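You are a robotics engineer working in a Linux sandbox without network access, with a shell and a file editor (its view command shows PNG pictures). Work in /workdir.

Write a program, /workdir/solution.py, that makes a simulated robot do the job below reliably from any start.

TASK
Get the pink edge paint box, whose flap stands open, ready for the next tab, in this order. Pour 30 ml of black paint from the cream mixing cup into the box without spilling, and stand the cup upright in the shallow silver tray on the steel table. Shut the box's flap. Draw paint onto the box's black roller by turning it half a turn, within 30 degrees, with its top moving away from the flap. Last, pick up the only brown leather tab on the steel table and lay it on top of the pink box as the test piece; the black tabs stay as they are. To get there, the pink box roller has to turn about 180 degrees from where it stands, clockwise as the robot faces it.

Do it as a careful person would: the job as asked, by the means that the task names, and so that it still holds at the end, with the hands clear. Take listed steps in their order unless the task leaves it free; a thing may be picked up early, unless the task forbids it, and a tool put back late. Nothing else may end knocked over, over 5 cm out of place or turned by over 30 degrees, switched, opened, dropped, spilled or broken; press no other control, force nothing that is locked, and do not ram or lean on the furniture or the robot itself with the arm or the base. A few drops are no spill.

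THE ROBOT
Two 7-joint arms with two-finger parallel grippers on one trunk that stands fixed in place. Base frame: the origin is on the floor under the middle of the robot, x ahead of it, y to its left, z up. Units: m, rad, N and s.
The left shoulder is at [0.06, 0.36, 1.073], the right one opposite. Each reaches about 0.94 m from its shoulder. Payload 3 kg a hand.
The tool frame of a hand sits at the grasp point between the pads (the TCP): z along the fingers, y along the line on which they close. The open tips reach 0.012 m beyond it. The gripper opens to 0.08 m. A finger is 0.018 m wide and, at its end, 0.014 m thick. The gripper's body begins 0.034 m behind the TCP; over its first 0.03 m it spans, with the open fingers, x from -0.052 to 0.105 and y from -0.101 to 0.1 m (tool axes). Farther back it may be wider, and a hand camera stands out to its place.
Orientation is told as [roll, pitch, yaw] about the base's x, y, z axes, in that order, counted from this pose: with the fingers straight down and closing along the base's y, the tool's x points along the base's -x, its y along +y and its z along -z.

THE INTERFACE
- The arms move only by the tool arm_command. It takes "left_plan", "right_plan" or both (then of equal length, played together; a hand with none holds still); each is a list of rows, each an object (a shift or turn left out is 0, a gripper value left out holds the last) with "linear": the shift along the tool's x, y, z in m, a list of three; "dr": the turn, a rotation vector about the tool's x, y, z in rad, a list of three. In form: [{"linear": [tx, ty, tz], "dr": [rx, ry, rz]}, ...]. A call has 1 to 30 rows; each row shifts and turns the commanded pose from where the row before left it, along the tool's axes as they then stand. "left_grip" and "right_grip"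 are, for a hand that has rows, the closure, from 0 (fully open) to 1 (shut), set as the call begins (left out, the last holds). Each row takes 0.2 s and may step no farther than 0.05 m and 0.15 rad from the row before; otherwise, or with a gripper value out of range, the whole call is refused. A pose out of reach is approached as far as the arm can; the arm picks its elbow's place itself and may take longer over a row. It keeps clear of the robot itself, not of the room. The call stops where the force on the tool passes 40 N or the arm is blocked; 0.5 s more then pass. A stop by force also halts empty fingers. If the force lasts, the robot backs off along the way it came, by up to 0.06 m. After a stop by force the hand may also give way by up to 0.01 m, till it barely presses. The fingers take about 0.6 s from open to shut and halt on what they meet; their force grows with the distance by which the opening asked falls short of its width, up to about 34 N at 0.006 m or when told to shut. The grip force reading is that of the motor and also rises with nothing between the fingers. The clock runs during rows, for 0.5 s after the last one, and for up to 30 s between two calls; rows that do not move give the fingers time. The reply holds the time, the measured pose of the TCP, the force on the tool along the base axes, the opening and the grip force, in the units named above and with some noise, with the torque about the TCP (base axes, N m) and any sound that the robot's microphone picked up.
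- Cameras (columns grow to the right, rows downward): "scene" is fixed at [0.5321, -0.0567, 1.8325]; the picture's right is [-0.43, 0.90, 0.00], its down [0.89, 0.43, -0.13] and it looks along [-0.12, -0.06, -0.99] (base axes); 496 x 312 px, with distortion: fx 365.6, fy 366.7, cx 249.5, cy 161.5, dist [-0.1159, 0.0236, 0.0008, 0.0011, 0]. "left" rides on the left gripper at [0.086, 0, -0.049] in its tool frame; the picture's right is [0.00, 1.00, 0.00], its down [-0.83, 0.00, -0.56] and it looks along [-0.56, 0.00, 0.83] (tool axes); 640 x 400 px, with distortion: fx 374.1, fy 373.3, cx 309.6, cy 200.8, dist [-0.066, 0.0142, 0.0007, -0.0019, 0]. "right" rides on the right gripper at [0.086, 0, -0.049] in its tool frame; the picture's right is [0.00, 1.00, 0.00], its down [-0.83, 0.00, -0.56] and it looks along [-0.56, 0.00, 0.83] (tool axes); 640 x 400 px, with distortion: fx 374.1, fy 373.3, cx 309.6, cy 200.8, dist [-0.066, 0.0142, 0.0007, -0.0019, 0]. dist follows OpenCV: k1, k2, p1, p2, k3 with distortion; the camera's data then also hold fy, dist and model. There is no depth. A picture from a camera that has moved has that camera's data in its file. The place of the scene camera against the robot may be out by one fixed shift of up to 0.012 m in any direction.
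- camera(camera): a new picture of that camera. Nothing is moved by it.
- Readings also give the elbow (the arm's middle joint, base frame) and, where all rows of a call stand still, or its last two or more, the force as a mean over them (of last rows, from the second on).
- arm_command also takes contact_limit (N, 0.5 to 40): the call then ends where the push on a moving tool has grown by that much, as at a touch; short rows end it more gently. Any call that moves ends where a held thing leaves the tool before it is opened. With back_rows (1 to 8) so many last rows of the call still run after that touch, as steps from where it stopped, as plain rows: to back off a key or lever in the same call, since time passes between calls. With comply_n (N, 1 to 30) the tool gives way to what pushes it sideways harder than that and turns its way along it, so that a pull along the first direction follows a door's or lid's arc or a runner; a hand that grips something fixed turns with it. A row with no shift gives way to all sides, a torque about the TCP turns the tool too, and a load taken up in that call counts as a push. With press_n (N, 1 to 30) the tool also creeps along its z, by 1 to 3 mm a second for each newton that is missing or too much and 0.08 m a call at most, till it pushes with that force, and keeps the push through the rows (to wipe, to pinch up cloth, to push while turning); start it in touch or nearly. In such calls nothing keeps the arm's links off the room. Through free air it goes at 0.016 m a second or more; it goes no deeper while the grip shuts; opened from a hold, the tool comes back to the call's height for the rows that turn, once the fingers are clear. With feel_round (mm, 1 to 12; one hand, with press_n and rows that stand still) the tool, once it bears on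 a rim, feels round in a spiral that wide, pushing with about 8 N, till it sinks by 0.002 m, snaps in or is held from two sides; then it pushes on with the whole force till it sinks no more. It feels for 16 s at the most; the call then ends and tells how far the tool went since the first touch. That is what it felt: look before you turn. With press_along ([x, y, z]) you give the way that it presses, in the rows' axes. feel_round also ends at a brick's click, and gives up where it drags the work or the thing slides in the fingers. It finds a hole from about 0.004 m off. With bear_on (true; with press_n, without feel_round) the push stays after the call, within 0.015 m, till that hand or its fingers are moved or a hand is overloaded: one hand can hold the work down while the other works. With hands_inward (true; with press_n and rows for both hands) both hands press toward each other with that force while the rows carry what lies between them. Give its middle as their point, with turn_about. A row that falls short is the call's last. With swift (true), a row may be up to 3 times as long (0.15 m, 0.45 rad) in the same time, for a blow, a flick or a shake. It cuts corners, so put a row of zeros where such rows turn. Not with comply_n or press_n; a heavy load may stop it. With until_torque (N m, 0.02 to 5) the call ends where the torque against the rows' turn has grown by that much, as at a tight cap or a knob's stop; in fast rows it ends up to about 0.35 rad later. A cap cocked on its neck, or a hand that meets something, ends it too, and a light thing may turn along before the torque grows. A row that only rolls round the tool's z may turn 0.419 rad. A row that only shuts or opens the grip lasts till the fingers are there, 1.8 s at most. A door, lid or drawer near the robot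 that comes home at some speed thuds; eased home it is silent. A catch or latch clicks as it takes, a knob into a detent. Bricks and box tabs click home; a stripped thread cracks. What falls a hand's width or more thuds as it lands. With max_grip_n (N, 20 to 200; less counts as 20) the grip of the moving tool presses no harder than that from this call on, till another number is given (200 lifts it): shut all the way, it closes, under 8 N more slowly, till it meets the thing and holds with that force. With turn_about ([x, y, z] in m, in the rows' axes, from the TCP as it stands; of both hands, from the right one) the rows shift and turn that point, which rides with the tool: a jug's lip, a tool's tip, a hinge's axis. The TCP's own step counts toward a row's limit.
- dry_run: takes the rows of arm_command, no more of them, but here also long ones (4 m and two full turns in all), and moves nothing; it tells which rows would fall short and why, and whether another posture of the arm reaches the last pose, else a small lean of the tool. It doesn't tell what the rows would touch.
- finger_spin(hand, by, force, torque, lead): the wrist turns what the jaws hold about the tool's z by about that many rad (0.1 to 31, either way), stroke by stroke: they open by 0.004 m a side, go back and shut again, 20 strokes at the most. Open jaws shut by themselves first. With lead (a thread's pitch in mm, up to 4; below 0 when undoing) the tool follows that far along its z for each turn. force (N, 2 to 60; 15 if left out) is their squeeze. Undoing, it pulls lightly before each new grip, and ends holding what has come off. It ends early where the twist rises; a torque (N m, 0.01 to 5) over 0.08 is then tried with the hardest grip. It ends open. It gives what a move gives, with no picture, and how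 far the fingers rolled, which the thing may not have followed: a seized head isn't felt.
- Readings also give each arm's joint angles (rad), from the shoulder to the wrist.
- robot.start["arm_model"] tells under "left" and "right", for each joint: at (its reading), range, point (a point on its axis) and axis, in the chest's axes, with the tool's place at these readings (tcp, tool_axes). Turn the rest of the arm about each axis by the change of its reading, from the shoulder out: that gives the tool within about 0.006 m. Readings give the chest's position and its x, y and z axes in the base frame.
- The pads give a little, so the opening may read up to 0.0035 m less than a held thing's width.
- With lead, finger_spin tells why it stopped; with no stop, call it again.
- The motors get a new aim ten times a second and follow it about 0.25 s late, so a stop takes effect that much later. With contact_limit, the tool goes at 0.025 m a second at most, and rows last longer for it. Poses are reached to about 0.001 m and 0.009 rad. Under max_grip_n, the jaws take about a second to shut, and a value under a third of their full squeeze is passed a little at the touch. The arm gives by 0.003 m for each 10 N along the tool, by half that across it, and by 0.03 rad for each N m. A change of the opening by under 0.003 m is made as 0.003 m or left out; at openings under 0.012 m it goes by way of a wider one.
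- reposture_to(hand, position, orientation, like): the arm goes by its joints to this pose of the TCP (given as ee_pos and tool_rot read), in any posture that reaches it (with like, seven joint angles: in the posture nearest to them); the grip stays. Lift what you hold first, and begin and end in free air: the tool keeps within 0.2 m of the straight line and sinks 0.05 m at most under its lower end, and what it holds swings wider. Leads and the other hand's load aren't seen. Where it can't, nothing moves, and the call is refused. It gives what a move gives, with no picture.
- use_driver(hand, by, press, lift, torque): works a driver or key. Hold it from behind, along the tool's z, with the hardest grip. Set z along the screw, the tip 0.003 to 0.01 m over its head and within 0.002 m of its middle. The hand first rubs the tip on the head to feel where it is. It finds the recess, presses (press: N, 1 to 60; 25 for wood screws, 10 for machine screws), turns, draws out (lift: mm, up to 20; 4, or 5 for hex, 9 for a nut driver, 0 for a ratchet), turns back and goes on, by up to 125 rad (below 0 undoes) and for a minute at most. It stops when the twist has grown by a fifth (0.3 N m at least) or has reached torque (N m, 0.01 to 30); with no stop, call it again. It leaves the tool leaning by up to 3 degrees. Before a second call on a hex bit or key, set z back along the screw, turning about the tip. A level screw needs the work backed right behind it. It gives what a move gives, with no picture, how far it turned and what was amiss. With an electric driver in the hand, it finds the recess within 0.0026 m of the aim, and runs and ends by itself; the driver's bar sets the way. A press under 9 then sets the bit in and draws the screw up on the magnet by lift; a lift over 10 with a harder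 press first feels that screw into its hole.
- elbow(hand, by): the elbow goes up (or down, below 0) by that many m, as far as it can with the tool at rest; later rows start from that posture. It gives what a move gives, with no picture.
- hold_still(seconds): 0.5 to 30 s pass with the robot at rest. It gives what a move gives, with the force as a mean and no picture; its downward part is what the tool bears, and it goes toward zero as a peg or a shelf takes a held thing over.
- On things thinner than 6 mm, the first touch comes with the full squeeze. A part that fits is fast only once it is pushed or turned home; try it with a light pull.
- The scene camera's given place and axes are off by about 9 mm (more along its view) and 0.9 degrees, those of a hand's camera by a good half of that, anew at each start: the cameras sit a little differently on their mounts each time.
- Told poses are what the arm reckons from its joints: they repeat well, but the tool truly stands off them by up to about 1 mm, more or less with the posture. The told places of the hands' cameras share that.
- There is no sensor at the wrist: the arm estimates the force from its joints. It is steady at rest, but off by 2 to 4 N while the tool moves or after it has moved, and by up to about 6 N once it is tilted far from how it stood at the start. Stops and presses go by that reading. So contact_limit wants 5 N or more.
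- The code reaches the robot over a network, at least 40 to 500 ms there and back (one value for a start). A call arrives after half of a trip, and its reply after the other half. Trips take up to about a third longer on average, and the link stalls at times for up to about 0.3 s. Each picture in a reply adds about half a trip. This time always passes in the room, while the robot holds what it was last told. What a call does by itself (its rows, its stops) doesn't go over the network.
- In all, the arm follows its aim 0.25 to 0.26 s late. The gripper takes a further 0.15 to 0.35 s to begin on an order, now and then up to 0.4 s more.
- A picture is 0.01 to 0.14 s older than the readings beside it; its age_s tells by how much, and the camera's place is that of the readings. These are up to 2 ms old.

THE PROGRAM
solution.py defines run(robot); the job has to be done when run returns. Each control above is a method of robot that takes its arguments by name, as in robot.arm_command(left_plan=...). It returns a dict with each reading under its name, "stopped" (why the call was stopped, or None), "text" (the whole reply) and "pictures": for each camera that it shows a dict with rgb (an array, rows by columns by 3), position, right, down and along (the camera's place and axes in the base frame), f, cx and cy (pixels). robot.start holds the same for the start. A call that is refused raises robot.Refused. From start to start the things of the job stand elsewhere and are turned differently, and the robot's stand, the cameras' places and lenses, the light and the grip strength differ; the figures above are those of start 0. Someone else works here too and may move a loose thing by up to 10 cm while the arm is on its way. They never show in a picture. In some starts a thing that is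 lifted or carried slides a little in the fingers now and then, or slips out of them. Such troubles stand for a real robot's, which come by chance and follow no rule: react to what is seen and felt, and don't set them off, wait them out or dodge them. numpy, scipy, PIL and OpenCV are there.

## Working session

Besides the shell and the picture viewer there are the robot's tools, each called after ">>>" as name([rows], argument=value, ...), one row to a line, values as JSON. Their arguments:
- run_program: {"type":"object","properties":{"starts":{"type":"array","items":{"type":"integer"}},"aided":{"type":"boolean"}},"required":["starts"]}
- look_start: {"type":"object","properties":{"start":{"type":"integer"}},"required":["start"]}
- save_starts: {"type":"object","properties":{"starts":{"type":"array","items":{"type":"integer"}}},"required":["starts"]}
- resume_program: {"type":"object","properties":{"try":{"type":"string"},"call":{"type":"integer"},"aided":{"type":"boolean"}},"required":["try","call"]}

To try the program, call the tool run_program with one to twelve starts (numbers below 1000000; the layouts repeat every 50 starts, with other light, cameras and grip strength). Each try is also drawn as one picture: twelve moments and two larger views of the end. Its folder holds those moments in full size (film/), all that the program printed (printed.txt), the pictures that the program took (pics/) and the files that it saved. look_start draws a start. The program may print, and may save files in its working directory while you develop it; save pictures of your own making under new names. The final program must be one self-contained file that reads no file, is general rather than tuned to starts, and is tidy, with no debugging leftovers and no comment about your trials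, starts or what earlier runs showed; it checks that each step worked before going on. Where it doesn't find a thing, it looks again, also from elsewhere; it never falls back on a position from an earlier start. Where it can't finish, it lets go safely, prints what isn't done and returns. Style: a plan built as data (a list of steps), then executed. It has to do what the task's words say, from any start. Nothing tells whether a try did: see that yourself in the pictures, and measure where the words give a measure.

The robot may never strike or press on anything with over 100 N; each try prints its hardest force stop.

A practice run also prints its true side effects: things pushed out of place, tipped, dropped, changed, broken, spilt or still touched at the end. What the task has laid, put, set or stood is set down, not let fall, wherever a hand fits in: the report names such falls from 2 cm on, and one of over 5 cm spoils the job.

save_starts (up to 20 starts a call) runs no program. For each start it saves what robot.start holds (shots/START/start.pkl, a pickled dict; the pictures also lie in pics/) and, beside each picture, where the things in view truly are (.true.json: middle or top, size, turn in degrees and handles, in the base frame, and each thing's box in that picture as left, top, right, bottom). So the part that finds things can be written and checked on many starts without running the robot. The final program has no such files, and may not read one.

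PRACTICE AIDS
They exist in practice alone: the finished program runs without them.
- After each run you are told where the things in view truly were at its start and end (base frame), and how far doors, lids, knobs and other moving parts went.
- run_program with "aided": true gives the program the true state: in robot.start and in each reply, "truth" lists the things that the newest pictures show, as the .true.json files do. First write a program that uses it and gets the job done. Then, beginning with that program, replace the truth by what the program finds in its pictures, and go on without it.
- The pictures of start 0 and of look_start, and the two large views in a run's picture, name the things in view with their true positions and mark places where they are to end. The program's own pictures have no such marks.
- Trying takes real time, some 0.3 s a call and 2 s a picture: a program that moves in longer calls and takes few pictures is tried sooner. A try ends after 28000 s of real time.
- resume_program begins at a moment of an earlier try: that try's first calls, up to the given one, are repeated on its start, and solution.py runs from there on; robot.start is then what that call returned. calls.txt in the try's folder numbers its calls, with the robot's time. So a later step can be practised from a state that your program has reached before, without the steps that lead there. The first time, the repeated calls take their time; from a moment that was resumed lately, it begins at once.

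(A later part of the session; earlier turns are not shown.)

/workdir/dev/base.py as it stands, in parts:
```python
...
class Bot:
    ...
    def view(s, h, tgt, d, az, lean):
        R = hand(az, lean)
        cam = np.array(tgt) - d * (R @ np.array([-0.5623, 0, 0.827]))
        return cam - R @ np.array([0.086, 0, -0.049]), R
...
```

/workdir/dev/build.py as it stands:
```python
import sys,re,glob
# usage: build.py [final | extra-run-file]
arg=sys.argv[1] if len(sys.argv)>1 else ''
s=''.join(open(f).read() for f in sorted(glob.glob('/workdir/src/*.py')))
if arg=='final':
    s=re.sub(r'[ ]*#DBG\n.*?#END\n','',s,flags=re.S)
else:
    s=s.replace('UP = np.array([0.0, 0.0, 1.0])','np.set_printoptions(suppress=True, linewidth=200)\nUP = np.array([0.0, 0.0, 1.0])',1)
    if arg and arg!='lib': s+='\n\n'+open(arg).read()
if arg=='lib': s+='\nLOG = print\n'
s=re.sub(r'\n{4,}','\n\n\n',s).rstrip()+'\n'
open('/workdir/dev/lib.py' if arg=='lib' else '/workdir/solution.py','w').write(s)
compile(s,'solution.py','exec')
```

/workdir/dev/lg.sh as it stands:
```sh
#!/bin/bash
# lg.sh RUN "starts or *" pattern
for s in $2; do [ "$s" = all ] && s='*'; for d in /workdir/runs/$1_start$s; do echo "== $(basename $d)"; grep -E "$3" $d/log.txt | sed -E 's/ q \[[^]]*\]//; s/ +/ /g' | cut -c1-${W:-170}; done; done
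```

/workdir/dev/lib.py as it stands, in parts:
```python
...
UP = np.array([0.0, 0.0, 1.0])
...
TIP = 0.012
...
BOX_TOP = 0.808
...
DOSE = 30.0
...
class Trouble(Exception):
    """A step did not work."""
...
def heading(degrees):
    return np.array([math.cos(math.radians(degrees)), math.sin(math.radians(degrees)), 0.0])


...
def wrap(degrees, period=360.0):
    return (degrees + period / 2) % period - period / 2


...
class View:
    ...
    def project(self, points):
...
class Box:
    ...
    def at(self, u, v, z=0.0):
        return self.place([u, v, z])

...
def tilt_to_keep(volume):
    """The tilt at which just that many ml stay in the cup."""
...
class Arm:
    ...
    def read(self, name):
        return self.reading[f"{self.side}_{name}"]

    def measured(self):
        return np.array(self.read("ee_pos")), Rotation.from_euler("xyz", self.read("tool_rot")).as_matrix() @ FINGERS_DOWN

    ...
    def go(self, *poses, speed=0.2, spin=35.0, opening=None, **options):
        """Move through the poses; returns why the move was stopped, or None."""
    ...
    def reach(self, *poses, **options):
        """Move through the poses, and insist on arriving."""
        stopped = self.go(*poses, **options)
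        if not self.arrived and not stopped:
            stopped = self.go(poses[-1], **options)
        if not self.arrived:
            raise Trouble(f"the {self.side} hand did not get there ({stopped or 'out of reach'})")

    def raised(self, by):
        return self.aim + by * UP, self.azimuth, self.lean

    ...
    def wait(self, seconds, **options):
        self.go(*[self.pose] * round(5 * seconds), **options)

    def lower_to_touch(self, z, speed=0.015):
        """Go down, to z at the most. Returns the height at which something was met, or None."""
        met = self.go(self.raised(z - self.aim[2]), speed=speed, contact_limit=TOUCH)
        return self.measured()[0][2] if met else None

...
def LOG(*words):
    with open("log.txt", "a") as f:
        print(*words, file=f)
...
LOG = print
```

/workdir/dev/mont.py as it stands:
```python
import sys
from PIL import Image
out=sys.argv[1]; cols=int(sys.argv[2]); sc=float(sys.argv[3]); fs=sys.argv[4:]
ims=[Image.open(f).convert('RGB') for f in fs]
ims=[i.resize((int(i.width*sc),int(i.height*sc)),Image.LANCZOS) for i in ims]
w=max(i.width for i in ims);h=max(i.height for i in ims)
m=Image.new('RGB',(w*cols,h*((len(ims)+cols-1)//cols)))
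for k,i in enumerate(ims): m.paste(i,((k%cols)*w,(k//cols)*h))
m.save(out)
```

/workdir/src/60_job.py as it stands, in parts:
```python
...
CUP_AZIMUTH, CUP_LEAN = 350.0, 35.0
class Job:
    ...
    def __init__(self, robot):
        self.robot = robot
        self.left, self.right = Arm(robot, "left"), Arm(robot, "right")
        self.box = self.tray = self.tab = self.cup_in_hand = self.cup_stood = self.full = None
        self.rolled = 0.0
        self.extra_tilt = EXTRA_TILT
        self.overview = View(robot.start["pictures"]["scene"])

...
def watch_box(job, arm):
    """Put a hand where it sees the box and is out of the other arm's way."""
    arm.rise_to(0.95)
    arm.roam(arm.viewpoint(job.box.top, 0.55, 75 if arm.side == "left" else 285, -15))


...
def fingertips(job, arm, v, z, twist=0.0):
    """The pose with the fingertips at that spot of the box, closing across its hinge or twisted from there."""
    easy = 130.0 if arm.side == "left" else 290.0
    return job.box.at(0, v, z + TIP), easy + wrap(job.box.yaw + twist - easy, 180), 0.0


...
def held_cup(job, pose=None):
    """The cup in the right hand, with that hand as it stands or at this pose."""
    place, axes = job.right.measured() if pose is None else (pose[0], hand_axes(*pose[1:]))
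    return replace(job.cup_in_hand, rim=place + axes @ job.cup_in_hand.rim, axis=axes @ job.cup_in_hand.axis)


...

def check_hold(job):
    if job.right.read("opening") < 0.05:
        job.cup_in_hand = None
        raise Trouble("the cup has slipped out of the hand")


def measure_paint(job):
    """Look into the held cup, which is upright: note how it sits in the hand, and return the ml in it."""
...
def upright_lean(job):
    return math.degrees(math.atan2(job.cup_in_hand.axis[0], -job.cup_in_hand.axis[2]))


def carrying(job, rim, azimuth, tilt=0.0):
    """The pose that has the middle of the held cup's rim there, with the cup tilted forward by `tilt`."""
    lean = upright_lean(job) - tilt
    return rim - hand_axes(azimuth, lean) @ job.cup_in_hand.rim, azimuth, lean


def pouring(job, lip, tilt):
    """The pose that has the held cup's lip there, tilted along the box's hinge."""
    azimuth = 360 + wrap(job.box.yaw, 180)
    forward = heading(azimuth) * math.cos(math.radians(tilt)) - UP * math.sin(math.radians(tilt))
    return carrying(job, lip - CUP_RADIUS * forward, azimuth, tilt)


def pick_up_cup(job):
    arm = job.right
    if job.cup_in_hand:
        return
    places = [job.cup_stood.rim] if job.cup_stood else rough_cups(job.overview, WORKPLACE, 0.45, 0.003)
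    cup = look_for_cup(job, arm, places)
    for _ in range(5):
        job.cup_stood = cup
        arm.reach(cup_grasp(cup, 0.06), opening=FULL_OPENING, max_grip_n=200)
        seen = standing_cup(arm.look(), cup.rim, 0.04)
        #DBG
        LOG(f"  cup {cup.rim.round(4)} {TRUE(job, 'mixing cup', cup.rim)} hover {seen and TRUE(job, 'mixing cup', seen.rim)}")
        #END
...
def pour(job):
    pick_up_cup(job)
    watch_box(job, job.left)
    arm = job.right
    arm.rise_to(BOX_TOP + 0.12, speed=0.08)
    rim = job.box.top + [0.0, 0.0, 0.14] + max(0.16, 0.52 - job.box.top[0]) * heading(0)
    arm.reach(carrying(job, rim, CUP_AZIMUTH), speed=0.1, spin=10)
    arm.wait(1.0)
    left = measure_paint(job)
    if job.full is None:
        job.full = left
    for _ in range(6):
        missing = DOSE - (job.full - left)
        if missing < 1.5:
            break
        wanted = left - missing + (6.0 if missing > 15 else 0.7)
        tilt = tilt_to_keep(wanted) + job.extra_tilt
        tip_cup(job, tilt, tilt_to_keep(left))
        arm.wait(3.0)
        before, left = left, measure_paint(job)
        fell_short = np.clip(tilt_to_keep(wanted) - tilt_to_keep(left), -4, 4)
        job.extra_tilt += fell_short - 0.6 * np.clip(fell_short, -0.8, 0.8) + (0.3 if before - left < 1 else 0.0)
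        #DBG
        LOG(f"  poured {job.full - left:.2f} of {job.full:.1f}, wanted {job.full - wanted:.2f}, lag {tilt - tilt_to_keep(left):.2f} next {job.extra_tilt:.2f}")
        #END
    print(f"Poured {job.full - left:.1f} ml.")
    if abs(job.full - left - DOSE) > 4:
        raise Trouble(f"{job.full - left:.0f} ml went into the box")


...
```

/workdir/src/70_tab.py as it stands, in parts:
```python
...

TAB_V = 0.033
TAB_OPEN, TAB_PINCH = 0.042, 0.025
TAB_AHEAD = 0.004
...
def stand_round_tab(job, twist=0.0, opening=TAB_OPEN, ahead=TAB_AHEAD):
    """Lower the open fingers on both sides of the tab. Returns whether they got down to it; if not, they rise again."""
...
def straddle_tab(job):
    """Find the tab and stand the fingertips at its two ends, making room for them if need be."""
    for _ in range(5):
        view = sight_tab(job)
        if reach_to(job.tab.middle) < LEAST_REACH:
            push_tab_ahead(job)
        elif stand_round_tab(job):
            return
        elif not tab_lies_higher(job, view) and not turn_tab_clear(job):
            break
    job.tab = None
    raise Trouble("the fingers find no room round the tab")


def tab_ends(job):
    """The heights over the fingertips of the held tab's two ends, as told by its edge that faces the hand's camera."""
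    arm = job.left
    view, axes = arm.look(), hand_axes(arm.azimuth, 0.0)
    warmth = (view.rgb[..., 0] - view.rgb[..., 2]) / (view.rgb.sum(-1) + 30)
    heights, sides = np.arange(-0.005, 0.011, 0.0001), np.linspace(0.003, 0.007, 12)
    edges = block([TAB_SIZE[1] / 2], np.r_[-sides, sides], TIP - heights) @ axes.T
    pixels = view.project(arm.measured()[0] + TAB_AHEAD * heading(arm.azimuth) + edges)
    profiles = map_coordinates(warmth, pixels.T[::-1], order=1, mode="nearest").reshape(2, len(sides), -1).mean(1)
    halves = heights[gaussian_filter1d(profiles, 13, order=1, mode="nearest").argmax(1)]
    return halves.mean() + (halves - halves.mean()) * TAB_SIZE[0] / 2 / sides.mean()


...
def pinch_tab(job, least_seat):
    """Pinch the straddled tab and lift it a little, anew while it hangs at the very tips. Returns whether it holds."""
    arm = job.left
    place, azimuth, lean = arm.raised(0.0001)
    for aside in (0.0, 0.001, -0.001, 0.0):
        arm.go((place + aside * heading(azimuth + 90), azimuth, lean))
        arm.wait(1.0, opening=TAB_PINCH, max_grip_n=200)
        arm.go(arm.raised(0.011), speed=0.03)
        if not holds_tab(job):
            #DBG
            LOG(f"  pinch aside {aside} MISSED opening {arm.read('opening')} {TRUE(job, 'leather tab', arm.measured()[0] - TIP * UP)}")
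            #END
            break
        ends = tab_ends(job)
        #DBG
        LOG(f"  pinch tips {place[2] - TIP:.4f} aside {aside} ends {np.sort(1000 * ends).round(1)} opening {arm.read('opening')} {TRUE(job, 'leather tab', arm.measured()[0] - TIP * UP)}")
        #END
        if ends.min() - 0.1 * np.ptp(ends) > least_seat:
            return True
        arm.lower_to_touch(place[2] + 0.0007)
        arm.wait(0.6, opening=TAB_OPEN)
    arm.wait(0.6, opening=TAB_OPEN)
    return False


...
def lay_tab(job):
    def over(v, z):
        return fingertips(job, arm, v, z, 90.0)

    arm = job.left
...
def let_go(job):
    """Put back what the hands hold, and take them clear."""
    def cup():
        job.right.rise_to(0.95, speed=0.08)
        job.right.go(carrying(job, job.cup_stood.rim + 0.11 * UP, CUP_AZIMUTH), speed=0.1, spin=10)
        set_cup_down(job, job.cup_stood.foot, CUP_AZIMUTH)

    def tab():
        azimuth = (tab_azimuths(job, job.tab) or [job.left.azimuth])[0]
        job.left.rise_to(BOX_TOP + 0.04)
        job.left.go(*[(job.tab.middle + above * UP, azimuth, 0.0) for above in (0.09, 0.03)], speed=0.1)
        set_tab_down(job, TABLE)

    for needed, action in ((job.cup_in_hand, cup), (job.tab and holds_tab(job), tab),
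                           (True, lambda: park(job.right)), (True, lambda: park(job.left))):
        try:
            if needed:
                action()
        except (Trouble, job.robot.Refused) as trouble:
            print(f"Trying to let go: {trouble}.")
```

View /tmp/m.png

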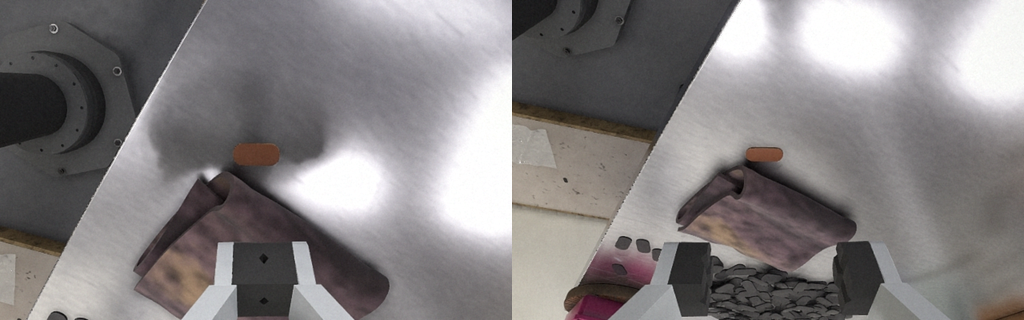

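```bash
cd /workdir && python - <<'E'
p='src/70_tab.py'; s=open(p).read()
def rep(a,b):
    global s
    assert s.count(a)>=1,a
    s=s.replace(a,b)
rep("        elif stand_round_tab(job):\n","        elif stand_round_tab(job) or stand_round_tab(job, ahead=-0.005):\n")
rep("""    pixels = view.project(arm.measured()[0] + TAB_AHEAD * heading(arm.azimuth) + edges)
""","""    pixels = view.project([*job.tab.middle[:2], arm.measured()[0][2]] + edges)
""")
open(p,'w').write(s)
E
cat > dev/x_pour.py <<'E'
def tip_cup2(job, tilt, onset, hold, spin, back):
    def lip(ahead=0.0, above=0.0):
        return job.box.at(-0.012, 0.037, 0.047) + ahead * heading(wrap(job.box.yaw, 180)) + above * UP
    arm, start = job.right, job.right.pose
    dry = min(onset - 12, 50.0)
    arm.reach(pouring(job, lip(0.12, 0.11), min(dry, 35.0)), pouring(job, lip(0.05, 0.08), dry), speed=0.1, spin=18)
    arm.reach(pouring(job, lip(0.0, 0.03), dry), pouring(job, lip(0.0, 0.008), dry + 3), speed=0.06, spin=10)
    down = [pouring(job, lip(), t) for t in np.linspace(onset - 4, tilt, 6)]
    arm.reach(down[0], speed=0.03, spin=8)
    arm.reach(*down[1:], spin=spin)
    m = lambda: round(math.degrees(math.acos(held_cup(job).axis[2])) - tilt, 2)
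    ms = [m()]
    for _ in range(hold):
        arm.wait(5.0); ms.append(m())
    arm.go(*down[::-1], spin=back)
    arm.go(pouring(job, lip(0.0, 0.008), dry + 3), *[pouring(job, lip(0.0, 0.008), dry + 3)] * 5, spin=12)
    arm.reach(pouring(job, lip(0.0, 0.03), dry), pouring(job, lip(0.05, 0.08), dry),
              pouring(job, lip(0.12, 0.11), min(dry, 35.0)), start, speed=0.1, spin=18)
    return ms

def pours(job):
    arm = job.right
    rim = job.box.top + [0.0, 0.0, 0.14] + max(0.16, 0.52 - job.box.top[0]) * heading(0)
    arm.reach(carrying(job, rim, CUP_AZIMUTH), speed=0.1, spin=10)
    arm.wait(1.0)
    left = measure_paint(job)
    V = [(1, 3, 12), (3, 3, 12), (1, 0.7, 2)] * 2
    k = int(job.cup_stood.rim[0] * 1000) % 3
    for v in V[k:] + V[:k]:
        tilt = tilt_to_keep(left - 8) + 2.0
        l0 = upright_lean(job)
        ms = tip_cup2(job, tilt, tilt_to_keep(left), *v)
        arm.wait(3.0)
        before, left = left, measure_paint(job)
        LOG(f"V {v} tilt {tilt:.1f} dose {before - left:.1f} lag {tilt - tilt_to_keep(left):.2f} meas {ms} dlean {upright_lean(job) - l0:.2f}")

PLAN = [PLAN[1], PLAN[2], ("pours", pours, 1)]
E
python dev/build.py dev/x_pour.py
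```

```text
(no output)
```

>>> run_program(starts=[0,1,2,4,9], aided=true)

```text
start 0: the program ran to its end; ended at 270 s after 88 calls; force stops 0; side effects: waste cup is still touched; picture: runs/039_start0/film.png
truly, at the start (base frame, m): mixing cup middle [0.584, -0.207, 0.795], turned 48.0 degrees; edge paint box middle [0.41, -0.144, 0.788], turned -95.0 degrees; drying tray middle [0.75, -0.195, 0.758], turned 0.0 degrees; pink paint box flap middle [0.41, -0.145, 0.838], turned to 115.0 degrees (shut 0.0, open 115.0); pink box roller middle [0.408, -0.174, 0.794], turned to 0.0 degrees (shut 0.0, open 360.0); leather tab middle [0.622, 0.09, 0.758], turned -68.0 degrees; leather tab middle [0.595, 0.08, 0.758], turned -39.0 degrees; leather tab middle [0.611, 0.09, 0.756], turned 33.0 degrees; leather tab middle [0.569, 0.092, 0.758], turned 1.0 degrees; leather tab middle [0.689, 0.126, 0.758], turned -51.0 degrees; leather tab middle [0.672, 0.112, 0.756], turned -4.0 degrees; leather tab middle [0.644, 0.098, 0.754], turned 14.0 degrees; leather tab middle [0.677, 0.121, 0.755], turned 25.0 degrees; leather tab middle [0.612, 0.094, 0.752], turned 7.0 degrees; leather tab middle [0.576, 0.096, 0.753], turned 3.0 degrees; leather tab middle [0.566, 0.082, 0.756], turned -33.0 degrees
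truly, at the end (base frame, m): mixing cup middle [0.573, -0.145, 0.902], turned 44.0 degrees; edge paint box middle [0.41, -0.144, 0.788], turned -95.0 degrees; drying tray middle [0.75, -0.195, 0.758], turned 0.0 degrees; leather tab middle [0.572, -0.093, 0.754], turned 49.0 degrees; leather tab middle [0.543, -0.097, 0.754], turned -25.0 degrees; leather tab middle [0.61, -0.107, 0.754], turned 63.0 degrees; leather tab middle [0.589, -0.105, 0.751], turned -28.0 degrees; leather tab middle [0.641, -0.107, 0.764], turned 36.0 degrees; leather tab middle [0.587, -0.073, 0.758], turned -58.0 degrees; leather tab middle [0.642, -0.113, 0.76], turned 22.0 degrees; leather tab middle [0.566, -0.086, 0.751], turned -7.0 degrees; leather tab middle [0.595, -0.084, 0.753], turned 8.0 degrees; leather tab middle [0.62, -0.106, 0.752], turned 8.0 degrees; leather tab middle [0.599, -0.089, 0.751], turned -33.0 degrees; leather tab middle [0.643, -0.108, 0.759], turned -10.0 degrees; leather tab middle [0.586, -0.066, 0.756], turned 25.0 degrees
truly, parts that move: pink paint box flap turns from 0 (shut) to 115 (open) degrees: 115 at the start, 115 to 115 on the way, 115 at the end; pink box roller turns from 0 (shut) to 360 (open) degrees: 0 at the start, 0 to 0 on the way, 0 at the end
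Done.

start 1: the program ran to its end; ended at 267 s after 88 calls; force stops 0; side effects: waste cup is still touched; picture: runs/039_start1/film.png
truly, at the start (base frame, m): mixing cup middle [0.521, -0.254, 0.795], turned 64.0 degrees; edge paint box middle [0.36, -0.194, 0.788], turned -95.0 degrees; drying tray middle [0.921, -0.191, 0.758], turned -2.0 degrees; pink paint box flap middle [0.36, -0.195, 0.838], turned to 115.0 degrees (shut 0.0, open 115.0); pink box roller middle [0.358, -0.224, 0.794], turned to 0.0 degrees (shut 0.0, open 360.0); leather tab middle [0.447, 0.014, 0.753], turned -79.0 degrees; leather tab middle [0.478, -0.017, 0.761], turned 74.0 degrees; leather tab middle [0.439, 0.028, 0.751], turned -40.0 degrees; leather tab middle [0.462, -0.042, 0.761], turned -64.0 degrees; leather tab middle [0.37, 0.003, 0.751], turned -68.0 degrees; leather tab middle [0.441, -0.044, 0.758], turned 54.0 degrees; leather tab middle [0.47, 0.025, 0.752], turned 75.0 degrees; leather tab middle [0.482, 0.03, 0.754], turned 33.0 degrees; leather tab middle [0.485, -0.04, 0.763], turned 6.0 degrees; leather tab middle [0.465, 0.002, 0.751], turned -96.0 degrees; leather tab middle [0.488, -0.025, 0.759], turned -56.0 degrees
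truly, at the end (base frame, m): mixing cup middle [0.521, -0.195, 0.905], turned 65.0 degrees; edge paint box middle [0.36, -0.194, 0.788], turned -95.0 degrees; drying tray middle [0.921, -0.191, 0.758], turned -2.0 degrees; pink paint box flap middle [0.36, -0.195, 0.838], turned to 115.0 degrees (shut 0.0, open 115.0); leather tab middle [0.484, -0.164, 0.753], turned -30.0 degrees; leather tab middle [0.473, -0.146, 0.759], turned -12.0 degrees; leather tab middle [0.522, -0.143, 0.754], turned 49.0 degrees; leather tab middle [0.493, -0.147, 0.754], turned -25.0 degrees; leather tab middle [0.56, -0.157, 0.754], turned 63.0 degrees; leather tab middle [0.591, -0.157, 0.764], turned 36.0 degrees; leather tab middle [0.539, -0.155, 0.751], turned -28.0 degrees; leather tab middle [0.46, -0.144, 0.761], turned 11.0 degrees; leather tab middle [0.537, -0.123, 0.758], turned -58.0 degrees; leather tab middle [0.592, -0.163, 0.76], turned 22.0 degrees; leather tab middle [0.516, -0.136, 0.751], turned -7.0 degrees; leather tab middle [0.545, -0.133, 0.753], turned 8.0 degrees
truly, parts that move: pink paint box flap turns from 0 (shut) to 115 (open) degrees: 115 at the start, 115 to 115 on the way, 115 at the end; pink box roller turns from 0 (shut) to 360 (open) degrees: 0 at the start, 0 to 0 on the way, 0 at the end
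Done.

start 2: the program ran to its end; ended at 248 s after 88 calls; force stops 0; side effects: waste cup is still touched; picture: runs/039_start2/film.png
truly, at the start (base frame, m): mixing cup middle [0.556, -0.136, 0.795], turned 88.0 degrees; edge paint box middle [0.41, -0.094, 0.788], turned -95.0 degrees; drying tray middle [0.75, -0.145, 0.758], turned 0.0 degrees; pink paint box flap middle [0.41, -0.095, 0.838], turned to 115.0 degrees (shut 0.0, open 115.0); pink box roller middle [0.408, -0.124, 0.794], turned to 0.0 degrees (shut 0.0, open 360.0); leather tab middle [0.491, 0.347, 0.751], turned -144.0 degrees; leather tab middle [0.534, -0.064, 0.753], turned -30.0 degrees; round bamboo stand middle [0.424, -0.099, 0.759], turned -90.0 degrees; leather tab middle [0.641, -0.057, 0.764], turned 36.0 degrees; leather tab middle [0.642, -0.063, 0.76], turned 22.0 degrees; leather tab middle [0.523, -0.046, 0.759], turned -12.0 degrees; leather tab middle [0.51, -0.044, 0.761], turned 11.0 degrees; leather tab middle [0.61, -0.057, 0.754], turned 63.0 degrees; leather tab middle [0.543, -0.047, 0.754], turned -25.0 degrees; leather tab middle [0.52, -0.053, 0.753], turned 18.0 degrees; leather tab middle [0.589, -0.055, 0.751], turned -28.0 degrees
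truly, at the end (base frame, m): mixing cup middle [0.571, -0.097, 0.904], turned 91.0 degrees; edge paint box middle [0.41, -0.094, 0.788], turned -95.0 degrees; drying tray middle [0.75, -0.145, 0.758], turned 0.0 degrees; leather tab middle [0.491, 0.347, 0.751], turned -144.0 degrees; leather tab middle [0.534, -0.064, 0.753], turned -30.0 degrees; leather tab middle [0.572, -0.043, 0.754], turned 49.0 degrees; leather tab middle [0.543, -0.047, 0.754], turned -25.0 degrees; leather tab middle [0.523, -0.046, 0.759], turned -12.0 degrees; leather tab middle [0.61, -0.057, 0.754], turned 63.0 degrees; leather tab middle [0.589, -0.055, 0.751], turned -28.0 degrees; leather tab middle [0.641, -0.057, 0.764], turned 36.0 degrees; leather tab middle [0.51, -0.044, 0.761], turned 11.0 degrees; leather tab middle [0.587, -0.023, 0.758], turned -58.0 degrees; leather tab middle [0.642, -0.063, 0.76], turned 22.0 degrees; leather tab middle [0.566, -0.036, 0.751], turned -7.0 degrees; leather tab middle [0.52, -0.053, 0.753], turned 18.0 degrees
truly, parts that move: pink paint box flap turns from 0 (shut) to 115 (open) degrees: 115 at the start, 115 to 115 on the way, 115 at the end; pink box roller turns from 0 (shut) to 360 (open) degrees: 0 at the start, 0 to 0 on the way, 0 at the end
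Done.

start 4: the program ran to its end; ended at 31 s after 23 calls; force stops 0; side effects: none; picture: runs/039_start4/film.png
truly, at the start (base frame, m): mixing cup middle [0.547, -0.162, 0.795], turned 126.0 degrees; edge paint box middle [0.36, -0.094, 0.788], turned -95.0 degrees; drying tray middle [0.7, -0.145, 0.758], turned 0.0 degrees; pink paint box flap middle [0.36, -0.095, 0.838], turned to 115.0 degrees (shut 0.0, open 115.0); pink box roller middle [0.358, -0.124, 0.794], turned to 0.0 degrees (shut 0.0, open 360.0); leather tab middle [0.47, 0.41, 0.751], turned 143.0 degrees; leather tab middle [0.639, 0.176, 0.758], turned -51.0 degrees; leather tab middle [0.642, 0.151, 0.759], turned 30.0 degrees; leather tab middle [0.684, 0.171, 0.757], turned -33.0 degrees; leather tab middle [0.666, 0.174, 0.756], turned -36.0 degrees; leather tab middle [0.656, 0.152, 0.756], turned -8.0 degrees; leather tab middle [0.681, 0.14, 0.757], turned -89.0 degrees; leather tab middle [0.675, 0.169, 0.754], turned 8.0 degrees; leather tab middle [0.622, 0.162, 0.756], turned -4.0 degrees; leather tab middle [0.638, 0.175, 0.754], turned -52.0 degrees; leather tab middle [0.645, 0.133, 0.757], turned -15.0 degrees
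truly, at the end (base frame, m): mixing cup middle [0.557, -0.138, 0.795], turned 116.0 degrees; edge paint box middle [0.36, -0.094, 0.788], turned -95.0 degrees; drying tray middle [0.7, -0.145, 0.758], turned 0.0 degrees; pink paint box flap middle [0.36, -0.095, 0.838], turned to 115.0 degrees (shut 0.0, open 115.0); pink box roller middle [0.358, -0.124, 0.794], turned to 0.0 degrees (shut 0.0, open 360.0); leather tab middle [0.47, 0.41, 0.751], turned 143.0 degrees; wiping rag middle [0.436, 0.243, 0.76], its own corners [[0.357, 0.287, 0.759], [0.362, 0.191, 0.762], [0.51, 0.17, 0.757], [0.502, 0.263, 0.76]], 39% lying open; leather tab middle [0.519, 0.142, 0.758], turned 1.0 degrees; leather tab middle [0.482, 0.13, 0.754], turned 33.0 degrees; leather tab middle [0.509, 0.123, 0.757], turned 5.0 degrees; leather tab middle [0.545, 0.13, 0.758], turned -39.0 degrees; leather tab middle [0.447, 0.114, 0.753], turned -79.0 degrees; leather tab middle [0.572, 0.14, 0.758], turned -68.0 degrees; leather tab middle [0.508, 0.101, 0.758], turned -36.0 degrees; leather tab middle [0.594, 0.148, 0.754], turned 14.0 degrees; leather tab middle [0.465, 0.102, 0.751], turned -96.0 degrees
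truly, parts that move: pink paint box flap turns from 0 (shut) to 115 (open) degrees: 115 at the start, 115 to 115 on the way, 115 at the end; pink box roller turns from 0 (shut) to 360 (open) degrees: 0 at the start, 0 to 0 on the way, 0 at the end
Trying to pick up the cup: the right hand did not get there (stopped in row 7 (right hand): the held thing left the tool; the commanded pose is now the measured one).
Trying to pours: the cup has slipped out of the hand.
Not done: pours.

start 9: the program ran to its end; ended at 256 s after 88 calls; force stops 0; side effects: waste cup is still touched; picture: runs/039_start9/film.png
truly, at the start (base frame, m): mixing cup middle [0.65, -0.194, 0.795], turned -23.0 degrees; edge paint box middle [0.46, -0.144, 0.788], turned -95.0 degrees; drying tray middle [0.8, -0.195, 0.758], turned 0.0 degrees; pink paint box flap middle [0.46, -0.145, 0.838], turned to 115.0 degrees (shut 0.0, open 115.0); pink box roller middle [0.458, -0.174, 0.794], turned to 0.0 degrees (shut 0.0, open 360.0); leather tab middle [0.498, 0.35, 0.751], turned 128.0 degrees; wiping rag middle [0.536, 0.193, 0.76], its own corners [[0.457, 0.237, 0.759], [0.462, 0.141, 0.762], [0.61, 0.12, 0.757], [0.602, 0.213, 0.76]], 39% lying open; leather tab middle [0.619, 0.092, 0.758], turned 1.0 degrees; leather tab middle [0.599, 0.126, 0.751], turned -45.0 degrees; leather tab middle [0.582, 0.08, 0.754], turned 33.0 degrees; leather tab middle [0.616, 0.082, 0.756], turned -33.0 degrees; leather tab middle [0.609, 0.073, 0.757], turned 5.0 degrees; leather tab middle [0.57, 0.075, 0.752], turned 75.0 degrees; leather tab middle [0.626, 0.097, 0.753], turned 3.0 degrees; leather tab middle [0.539, 0.078, 0.751], turned -40.0 degrees; leather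 tab middle [0.616, 0.076, 0.754], turned 3.0 degrees
truly, at the end (base frame, m): mixing cup middle [0.623, -0.144, 0.903], turned -23.0 degrees; edge paint box middle [0.46, -0.144, 0.788], turned -95.0 degrees; drying tray middle [0.8, -0.195, 0.758], turned 0.0 degrees; leather tab middle [0.498, 0.35, 0.751], turned 128.0 degrees; leather tab middle [0.584, -0.114, 0.753], turned -30.0 degrees; leather tab middle [0.622, -0.093, 0.754], turned 49.0 degrees; leather tab middle [0.593, -0.097, 0.754], turned -25.0 degrees; leather tab middle [0.573, -0.096, 0.759], turned -12.0 degrees; leather tab middle [0.66, -0.107, 0.754], turned 63.0 degrees; leather tab middle [0.639, -0.105, 0.751], turned -28.0 degrees; leather tab middle [0.691, -0.107, 0.764], turned 36.0 degrees; leather tab middle [0.56, -0.094, 0.761], turned 11.0 degrees; leather tab middle [0.637, -0.073, 0.758], turned -58.0 degrees; leather tab middle [0.692, -0.113, 0.76], turned 22.0 degrees; leather tab middle [0.616, -0.086, 0.751], turned -7.0 degrees; leather tab middle [0.645, -0.083, 0.753], turned 8.0 degrees
truly, parts that move: pink paint box flap turns from 0 (shut) to 115 (open) degrees: 115 at the start, 115 to 115 on the way, 115 at the end; pink box roller turns from 0 (shut) to 360 (open) degrees: 0 at the start, 0 to 0 on the way, 0 at the end
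Done.
```

```bash
cd /workdir && W=135 dev/lg.sh 039 all "^V"
```

```text
== 039_start0
V (3, 3, 12) tilt 64.4 dose 10.4 lag 1.49 meas [0.02, 0.02, 0.02, 0.02] dlean -0.39
V (1, 0.7, 2) tilt 66.7 dose 9.5 lag 1.65 meas [-0.08, -0.08] dlean -0.23
V (1, 3, 12) tilt 68.9 dose 9.1 lag 1.75 meas [0.1, 0.1] dlean -0.23
V (3, 3, 12) tilt 71.2 dose 8.3 lag 1.93 meas [-0.18, -0.18, 0.05, 0.05] dlean -0.19
V (1, 0.7, 2) tilt 73.4 dose 8.4 lag 1.88 meas [0.36, 0.36] dlean -0.12
V (1, 3, 12) tilt 75.8 dose 6.2 lag 2.53 meas [-0.01, -0.01] dlean -0.23
== 039_start1
V (1, 0.7, 2) tilt 64.0 dose 8.6 lag 1.87 meas [0.09, 0.09] dlean -0.26
V (1, 3, 12) tilt 65.9 dose 5.9 lag 2.47 meas [-0.17, -0.17] dlean -0.18
V (3, 3, 12) tilt 67.3 dose 9.0 lag 1.78 meas [-0.08, -0.08, -0.08, 0.44] dlean -0.27
V (1, 0.7, 2) tilt 69.4 dose 8.3 lag 1.92 meas [-0.17, -0.17] dlean -0.20
V (1, 3, 12) tilt 71.4 dose 5.1 lag 2.74 meas [-0.15, -0.15] dlean -0.31
V (3, 3, 12) tilt 72.8 dose 9.9 lag 1.49 meas [0.21, 0.21, 0.21, 0.21] dlean -0.36
== 039_start2
V (3, 3, 12) tilt 64.3 dose 6.8 lag 2.27 meas [0.06, 0.06, 0.06, 0.07] dlean -0.07
V (1, 0.7, 2) tilt 65.7 dose 5.2 lag 2.61 meas [-0.05, -0.05] dlean -0.21
V (1, 3, 12) tilt 66.9 dose 6.9 lag 2.24 meas [0.22, 0.1] dlean -0.06
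V (3, 3, 12) tilt 68.5 dose 11.4 lag 1.20 meas [-0.24, -0.24, -0.24, 0.44] dlean 0.01
V (1, 0.7, 2) tilt 71.3 dose 8.4 lag 1.90 meas [0.11, 0.12] dlean -0.56
V (1, 3, 12) tilt 73.6 dose 8.5 lag 1.85 meas [0.07, 0.08] dlean -0.26
== 039_start4
== 039_start9
V (1, 0.7, 2) tilt 64.0 dose 10.6 lag 1.43 meas [-0.14, 0.32] dlean -0.03
V (1, 3, 12) tilt 66.3 dose 6.2 lag 2.40 meas [0.25, 0.25] dlean -0.26
V (3, 3, 12) tilt 67.8 dose 5.3 lag 2.62 meas [0.05, 0.05, 0.05, 0.05] dlean -0.44
V (1, 0.7, 2) tilt 69.0 dose 6.3 lag 2.42 meas [-0.32, 0.19] dlean -0.55
V (1, 3, 12) tilt 70.6 dose 4.2 lag 2.94 meas [-0.12, -0.12] dlean -0.31
V (3, 3, 12) tilt 71.6 dose 5.9 lag 2.54 meas [-0.13, -0.13, -0.18, -0.18] dlean -0.37
```

```bash
cd /workdir && grep -A14 "STEP pick" runs/039_start4/log.txt | sed -E 's/ q \[[^]]*\]//' | cut -c1-190 | head -18
```

```text
STEP pick up the cup
r t=12.7 [ 0.5754 -0.1718  1.0348] az 350 ln 15.0 err [ 0.6 -0.   0.1] 0.3 F [-1.5, 0.7, -1.9] op 0.0801 
  cup fit [0.93 0.99] seen [83, 67] x [-0.9  0.6 -0.2 -0.   0.5  2.6 -0.1  4.7] squash -0.0001 ml 83.4
r t=14.5 [ 0.5469 -0.1622  0.8885] az 350 ln 35.0 err [ 1.1 -1.2  0. ] 0.1 F [-0.7, 0.0, -1.6] op 0.0801 
  cup fit [0.94 0.99] seen [96, 120] x [ 0.2 -0.2  0.2 -2.3 -0.9 -0.2 -0.1  4.4] squash -0.0001 ml 80.1
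  cup [ 0.5481 -0.1624  0.8398] TRUE err [ 1.1 -0.4 44.8] yaw 126.0 tilt 0 hover TRUE err [ 0.3  0.4 45.2] yaw 126.0 tilt 0
r t=15.7 [ 0.5462 -0.1614  0.8639] az 350 ln 35.0 err [-0.3 -0.7  0.2] 0.1 F [-0.9, -1.0, -1.6] op 0.0801 
r t=17.7 [ 0.5462 -0.1614  0.8289] az 350 ln 35.0 err [ 0.1  0.5 -0.2] 0.2 F [0.4, 1.3, -3.0] op 0.0801 
  cup fit [0.97 0.96] seen [60, 95] x [ 0.  -0.1 -0.1 -0.2 -0.9  0.   0.   3.2] squash -0.0000 ml 80.0
r t=20.2 [ 0.5462 -0.1612  0.8288] az 350 ln 35.0 err [-0.1  0.5 -0.2] 0.4 F [0.6, -0.5, -2.8] op 0.0671 
r t=22.3 [ 0.5462 -0.161   0.9387] az 350 ln 35.0 err [ -0.7   0.  -27.7] 0.4 F [-1.4, 0.5, -1.8] op 0.0009 MISS stopped in row 7 (right hand): the held thing left the tool; the commanded po
STEP pick up the cup
STEP pours
r t=23.7 [ 0.5196 -0.0933  0.9365] az 350 ln 35.2 err [ 0.4 -0.   0.5] 0.4 F [-0.1, -0.6, -2.2] op 0.0 
r t=25.3 [ 0.5198 -0.0933  0.9367] az 350 ln 35.2 err [ 0.2 -0.1  0.2] 0.3 F [-1.3, -0.9, -2.4] op 0.0 
r t=26.1 [ 0.5199 -0.0933  0.95  ] az 350 ln 35.2 err [-0.1 -0.5 -0.2] 0.4 F [0.1, 0.8, -2.8] op 0.0 
r t=29.0 [ 0.45 -0.45  1.12] az 350 ln 0.0 err [-0.8  1.1 -0.4] 0.7 F [-0.3, -0.7, -2.2] op 0.0 
l t=31.0 [0.45 0.33 1.12] az 180 ln 0.0 err [-0.9  0.4 -0.9] 0.3 F [-0.2, -0.3, 1.1] op 0.0801 
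```

View /workdir/runs/039_start4/film.png

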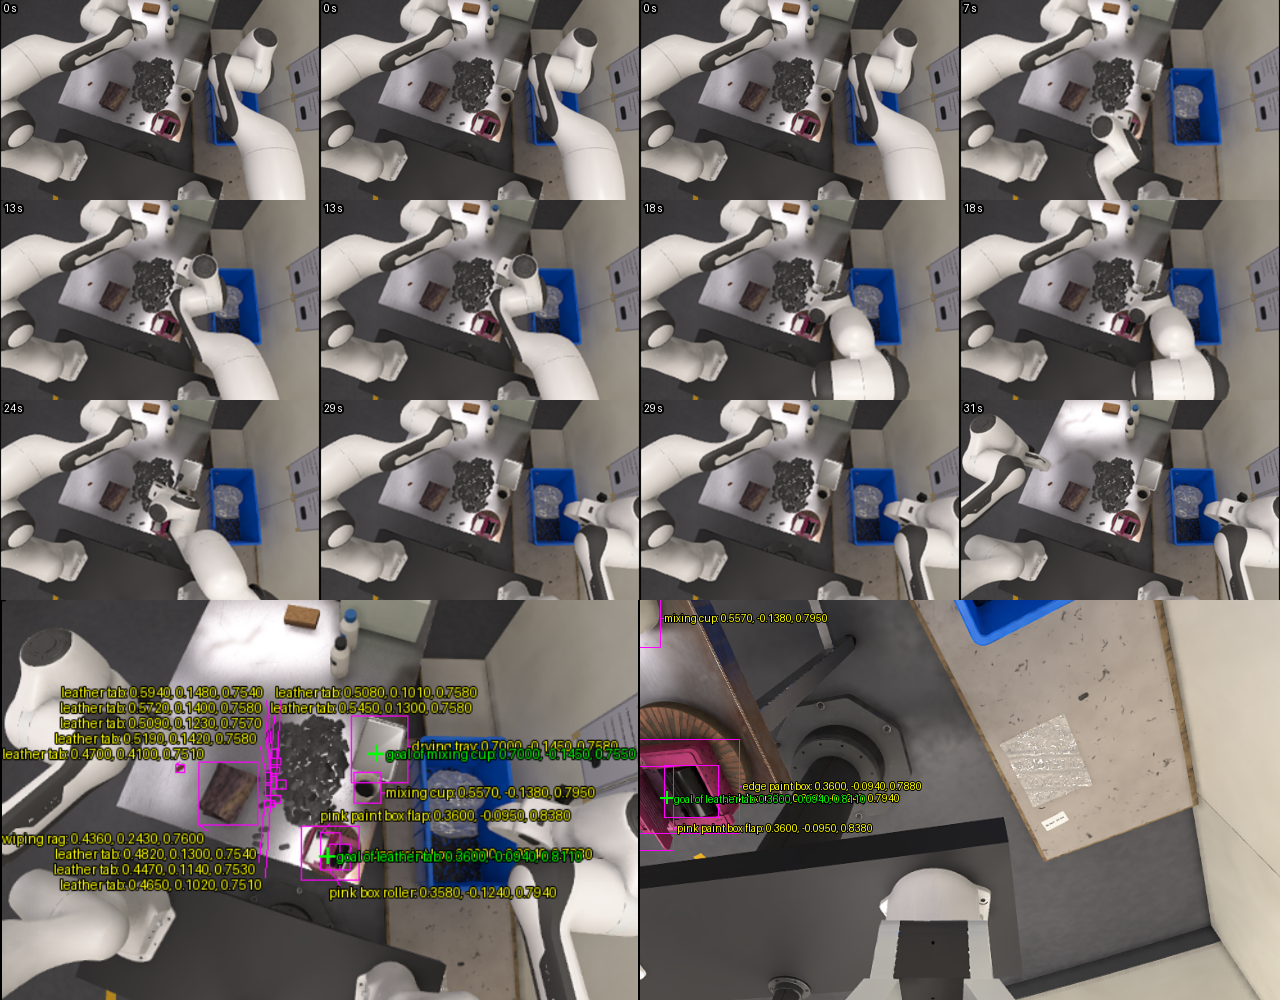

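```bash
cd /workdir && python - <<'E'
p='src/60_job.py'; s=open(p).read()
def rep(a,b):
    global s
    assert s.count(a)==1,a
    s=s.replace(a,b)
rep('''def check_hold(job):
    if job.right.read("opening") < 0.05:
        job.cup_in_hand = None
        raise Trouble("the cup has slipped out of the hand")
''','''def holds_cup(job):
    return job.cup_in_hand is not None and job.right.read("opening") > 0.05
''')
rep('''    check_hold(job)
''','''    if not holds_cup(job):
        raise Trouble("the cup has slipped out of the hand")
''')
rep('''    if job.cup_in_hand:
        return
''','''    if holds_cup(job):
        return
    job.cup_in_hand = None
''')
rep('''    for _ in range(6):
        missing = DOSE - (job.full - left)
        if missing < 1.5:
            break
        wanted = left - missing + (6.0 if missing > 15 else 0.7)
''','''    for _ in range(7):
        missing = DOSE - (job.full - left)
        if missing < 1.7:
            break
        wanted = left - missing + (6.0 if missing > 15 else 1.6)
''')
open(p,'w').write(s)
p='src/70_tab.py'; s=open(p).read()
rep("(job.cup_in_hand, cup)","(holds_cup(job), cup)")
open(p,'w').write(s)
E
cat > dev/x_top.py <<'E'
def probe(job):
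    arm = job.left
    for v in (0.035, 0.028, 0.022, 0.016, 0.005, -0.002):
        arm.reach(fingertips(job, arm, v, 0.01, 90.0), opening=0.03, speed=.08)
        met = arm.lower_to_touch(BOX_TOP + TIP - 0.012, speed=0.004)
        LOG("V", v, met and round(1000 * (met - TIP - BOX_TOP), 1))
        arm.go(arm.raised(.01))
    arm.wait(1, opening=.05)
PLAN = [PLAN[0], PLAN[1], ("watch", lambda job: watch_box(job, job.right), 1), PLAN[5], ("probe", probe, 1), PLAN[7]]
TAB_V = 0.018
E
python dev/build.py dev/x_top.py
```

```text
(no output)
```

>>> run_program(starts=[21], aided=true)

```text
start 21: the program ran to its end; ended at 179 s after 127 calls; force stops 0; side effects: none; picture: runs/040_start21/film.png
truly, at the start (base frame, m): mixing cup middle [0.612, -0.133, 0.795], turned 84.0 degrees; edge paint box middle [0.46, -0.094, 0.788], turned -95.0 degrees; drying tray middle [0.8, -0.145, 0.758], turned 0.0 degrees; pink paint box flap middle [0.46, -0.095, 0.838], turned to 115.0 degrees (shut 0.0, open 115.0); pink box roller middle [0.458, -0.124, 0.794], turned to 0.0 degrees (shut 0.0, open 360.0); leather tab middle [0.482, 0.322, 0.751], turned 33.0 degrees; leather tab middle [0.539, 0.127, 0.751], turned -40.0 degrees; leather tab middle [0.547, 0.114, 0.753], turned -79.0 degrees; leather tab middle [0.47, 0.103, 0.751], turned -68.0 degrees; leather tab middle [0.447, 0.114, 0.751], turned -66.0 degrees; leather tab middle [0.578, 0.083, 0.761], turned 74.0 degrees; leather tab middle [0.57, 0.125, 0.752], turned 75.0 degrees; wiping rag middle [0.536, 0.243, 0.76], its own corners [[0.457, 0.287, 0.759], [0.462, 0.191, 0.762], [0.61, 0.17, 0.757], [0.602, 0.263, 0.76]], 39% lying open; leather tab middle [0.582, 0.13, 0.754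], turned 33.0 degrees; leather tab middle [0.562, 0.058, 0.761], turned -64.0 degrees; leather tab middle [0.541, 0.055, 0.758], turned 54.0 degrees
truly, at the end (base frame, m): mixing cup middle [0.612, -0.133, 0.795], turned 84.0 degrees; edge paint box middle [0.464, -0.094, 0.788], turned -95.0 degrees; drying tray middle [0.8, -0.145, 0.758], turned 0.0 degrees; pink paint box flap middle [0.468, -0.053, 0.807], turned to -0.0 degrees (shut 0.0, open 115.0); pink box roller middle [0.461, -0.124, 0.794], turned to 0.0 degrees (shut 0.0, open 360.0); leather tab middle [0.465, -0.082, 0.809], turned -5.0 degrees; wiping rag middle [0.536, 0.243, 0.76], its own corners [[0.458, 0.288, 0.759], [0.462, 0.191, 0.762], [0.61, 0.171, 0.757], [0.602, 0.263, 0.759]], 40% lying open; leather tab middle [0.599, 0.175, 0.751], turned -45.0 degrees; leather tab middle [0.447, 0.114, 0.751], turned -66.0 degrees; leather tab middle [0.539, 0.127, 0.751], turned -40.0 degrees; leather tab middle [0.424, 0.107, 0.751], turned -88.0 degrees; leather tab middle [0.47, 0.103, 0.751], turned -68.0 degrees; leather tab middle [0.547, 0.114, 0.753], turned -79.0 degrees; leather tab middle [0.582, 0.13, 0.754], turned 33.0 degrees; leather tab middle [0.57, 0.125, 0.752], turned 75.0 degrees; leather tab middle [0.619, 0.142, 0.758], turned 1.0 degrees
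truly, parts that move: pink paint box flap turns from 0 (shut) to 115 (open) degrees: 115 at the start, -0 to 115 on the way, -0 at the end; pink box roller turns from 0 (shut) to 360 (open) degrees: 0 at the start, 0 to 0 on the way, 0 at the end
Trying to lay the brown tab on the box: the tab is not seen on the box.
Trying to lay the brown tab on the box: the brown tab is not to be seen.
Trying to lay the brown tab on the box: the brown tab is not to be seen.
Trying to lay the brown tab on the box: the brown tab is not to be seen.
Trying to lay the brown tab on the box: the brown tab is not to be seen.
Not done: lay the brown tab on the box.
```

```bash
cd /workdir && W=135 dev/lg.sh 040 all "^V|^  pinch|^  free|^  lai|^  carried"; python dev/mont.py /tmp/m.png 1 1.3 $(ls runs/040_start21/pics/*left.png | tail -1)
```

```text
== 040_start21
V 0.035 0.9
V 0.028 1.0
V 0.022 1.0
V 0.016 0.9
V 0.005 0.9
V -0.002 0.7
 free blocked 123 twist 0.0 at 0.7535
 pinch tips 0.7511 aside 0.0 ends [2.7 3. ] opening 0.0304 TRUE err [-1.8 3.9 -2.7] yaw 33.0 tilt 1
 carried TRUE err [ 0.3 4.4 -3.1] yaw -5.0 tilt 1
 laid []
```

View /tmp/m.png

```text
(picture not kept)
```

```bash
cd /workdir && python - <<'E'
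p='src/70_tab.py'; s=open(p).read()
def rep(a,b):
    global s
    assert s.count(a)==1,a
    s=s.replace(a,b)
rep("TAB_V = 0.033","TAB_V = 0.027")
rep("""    place, azimuth, lean = arm.raised(0.0001)
    for aside""","""    place, azimuth, lean = arm.raised(0.0001)
    job.tab_ahead = (job.tab.middle - place) @ heading(azimuth)
    for aside""")
rep("""    pixels = view.project([*job.tab.middle[:2], arm.measured()[0][2]] + edges)
""","""    pixels = view.project(arm.measured()[0] + job.tab_ahead * heading(arm.azimuth) + edges)
""")
rep("""        return fingertips(job, arm, v, z, 90.0)
""","""        place, azimuth, lean = fingertips(job, arm, v, z, 90.0)
        return place - job.tab_ahead * heading(azimuth), azimuth, lean
""")
open(p,'w').write(s)
p='src/60_job.py'; s=open(p).read()
rep("        self.rolled = 0.0\n","        self.rolled = self.tab_ahead = 0.0\n")
open(p,'w').write(s)
E
grep -n "holds_cup\|check_hold\|tab_ahead" src/*.py | cut -c1-150; python dev/build.py
```

```text
src/60_job.py:19:        self.rolled = self.tab_ahead = 0.0
src/60_job.py:154:def holds_cup(job):
src/60_job.py:160:    if not holds_cup(job):
src/60_job.py:193:    if holds_cup(job):
src/70_tab.py:79:def push_tab_ahead(job):
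src/70_tab.py:144:            push_tab_ahead(job)
src/70_tab.py:160:    pixels = view.project(arm.measured()[0] + job.tab_ahead * heading(arm.azimuth) + edges)
src/70_tab.py:174:    job.tab_ahead = (job.tab.middle - place) @ heading(azimuth)
src/70_tab.py:220:        return place - job.tab_ahead * heading(azimuth), azimuth, lean
src/70_tab.py:261:    for needed, action in ((holds_cup(job), cup), (job.tab and holds_tab(job), tab),
```

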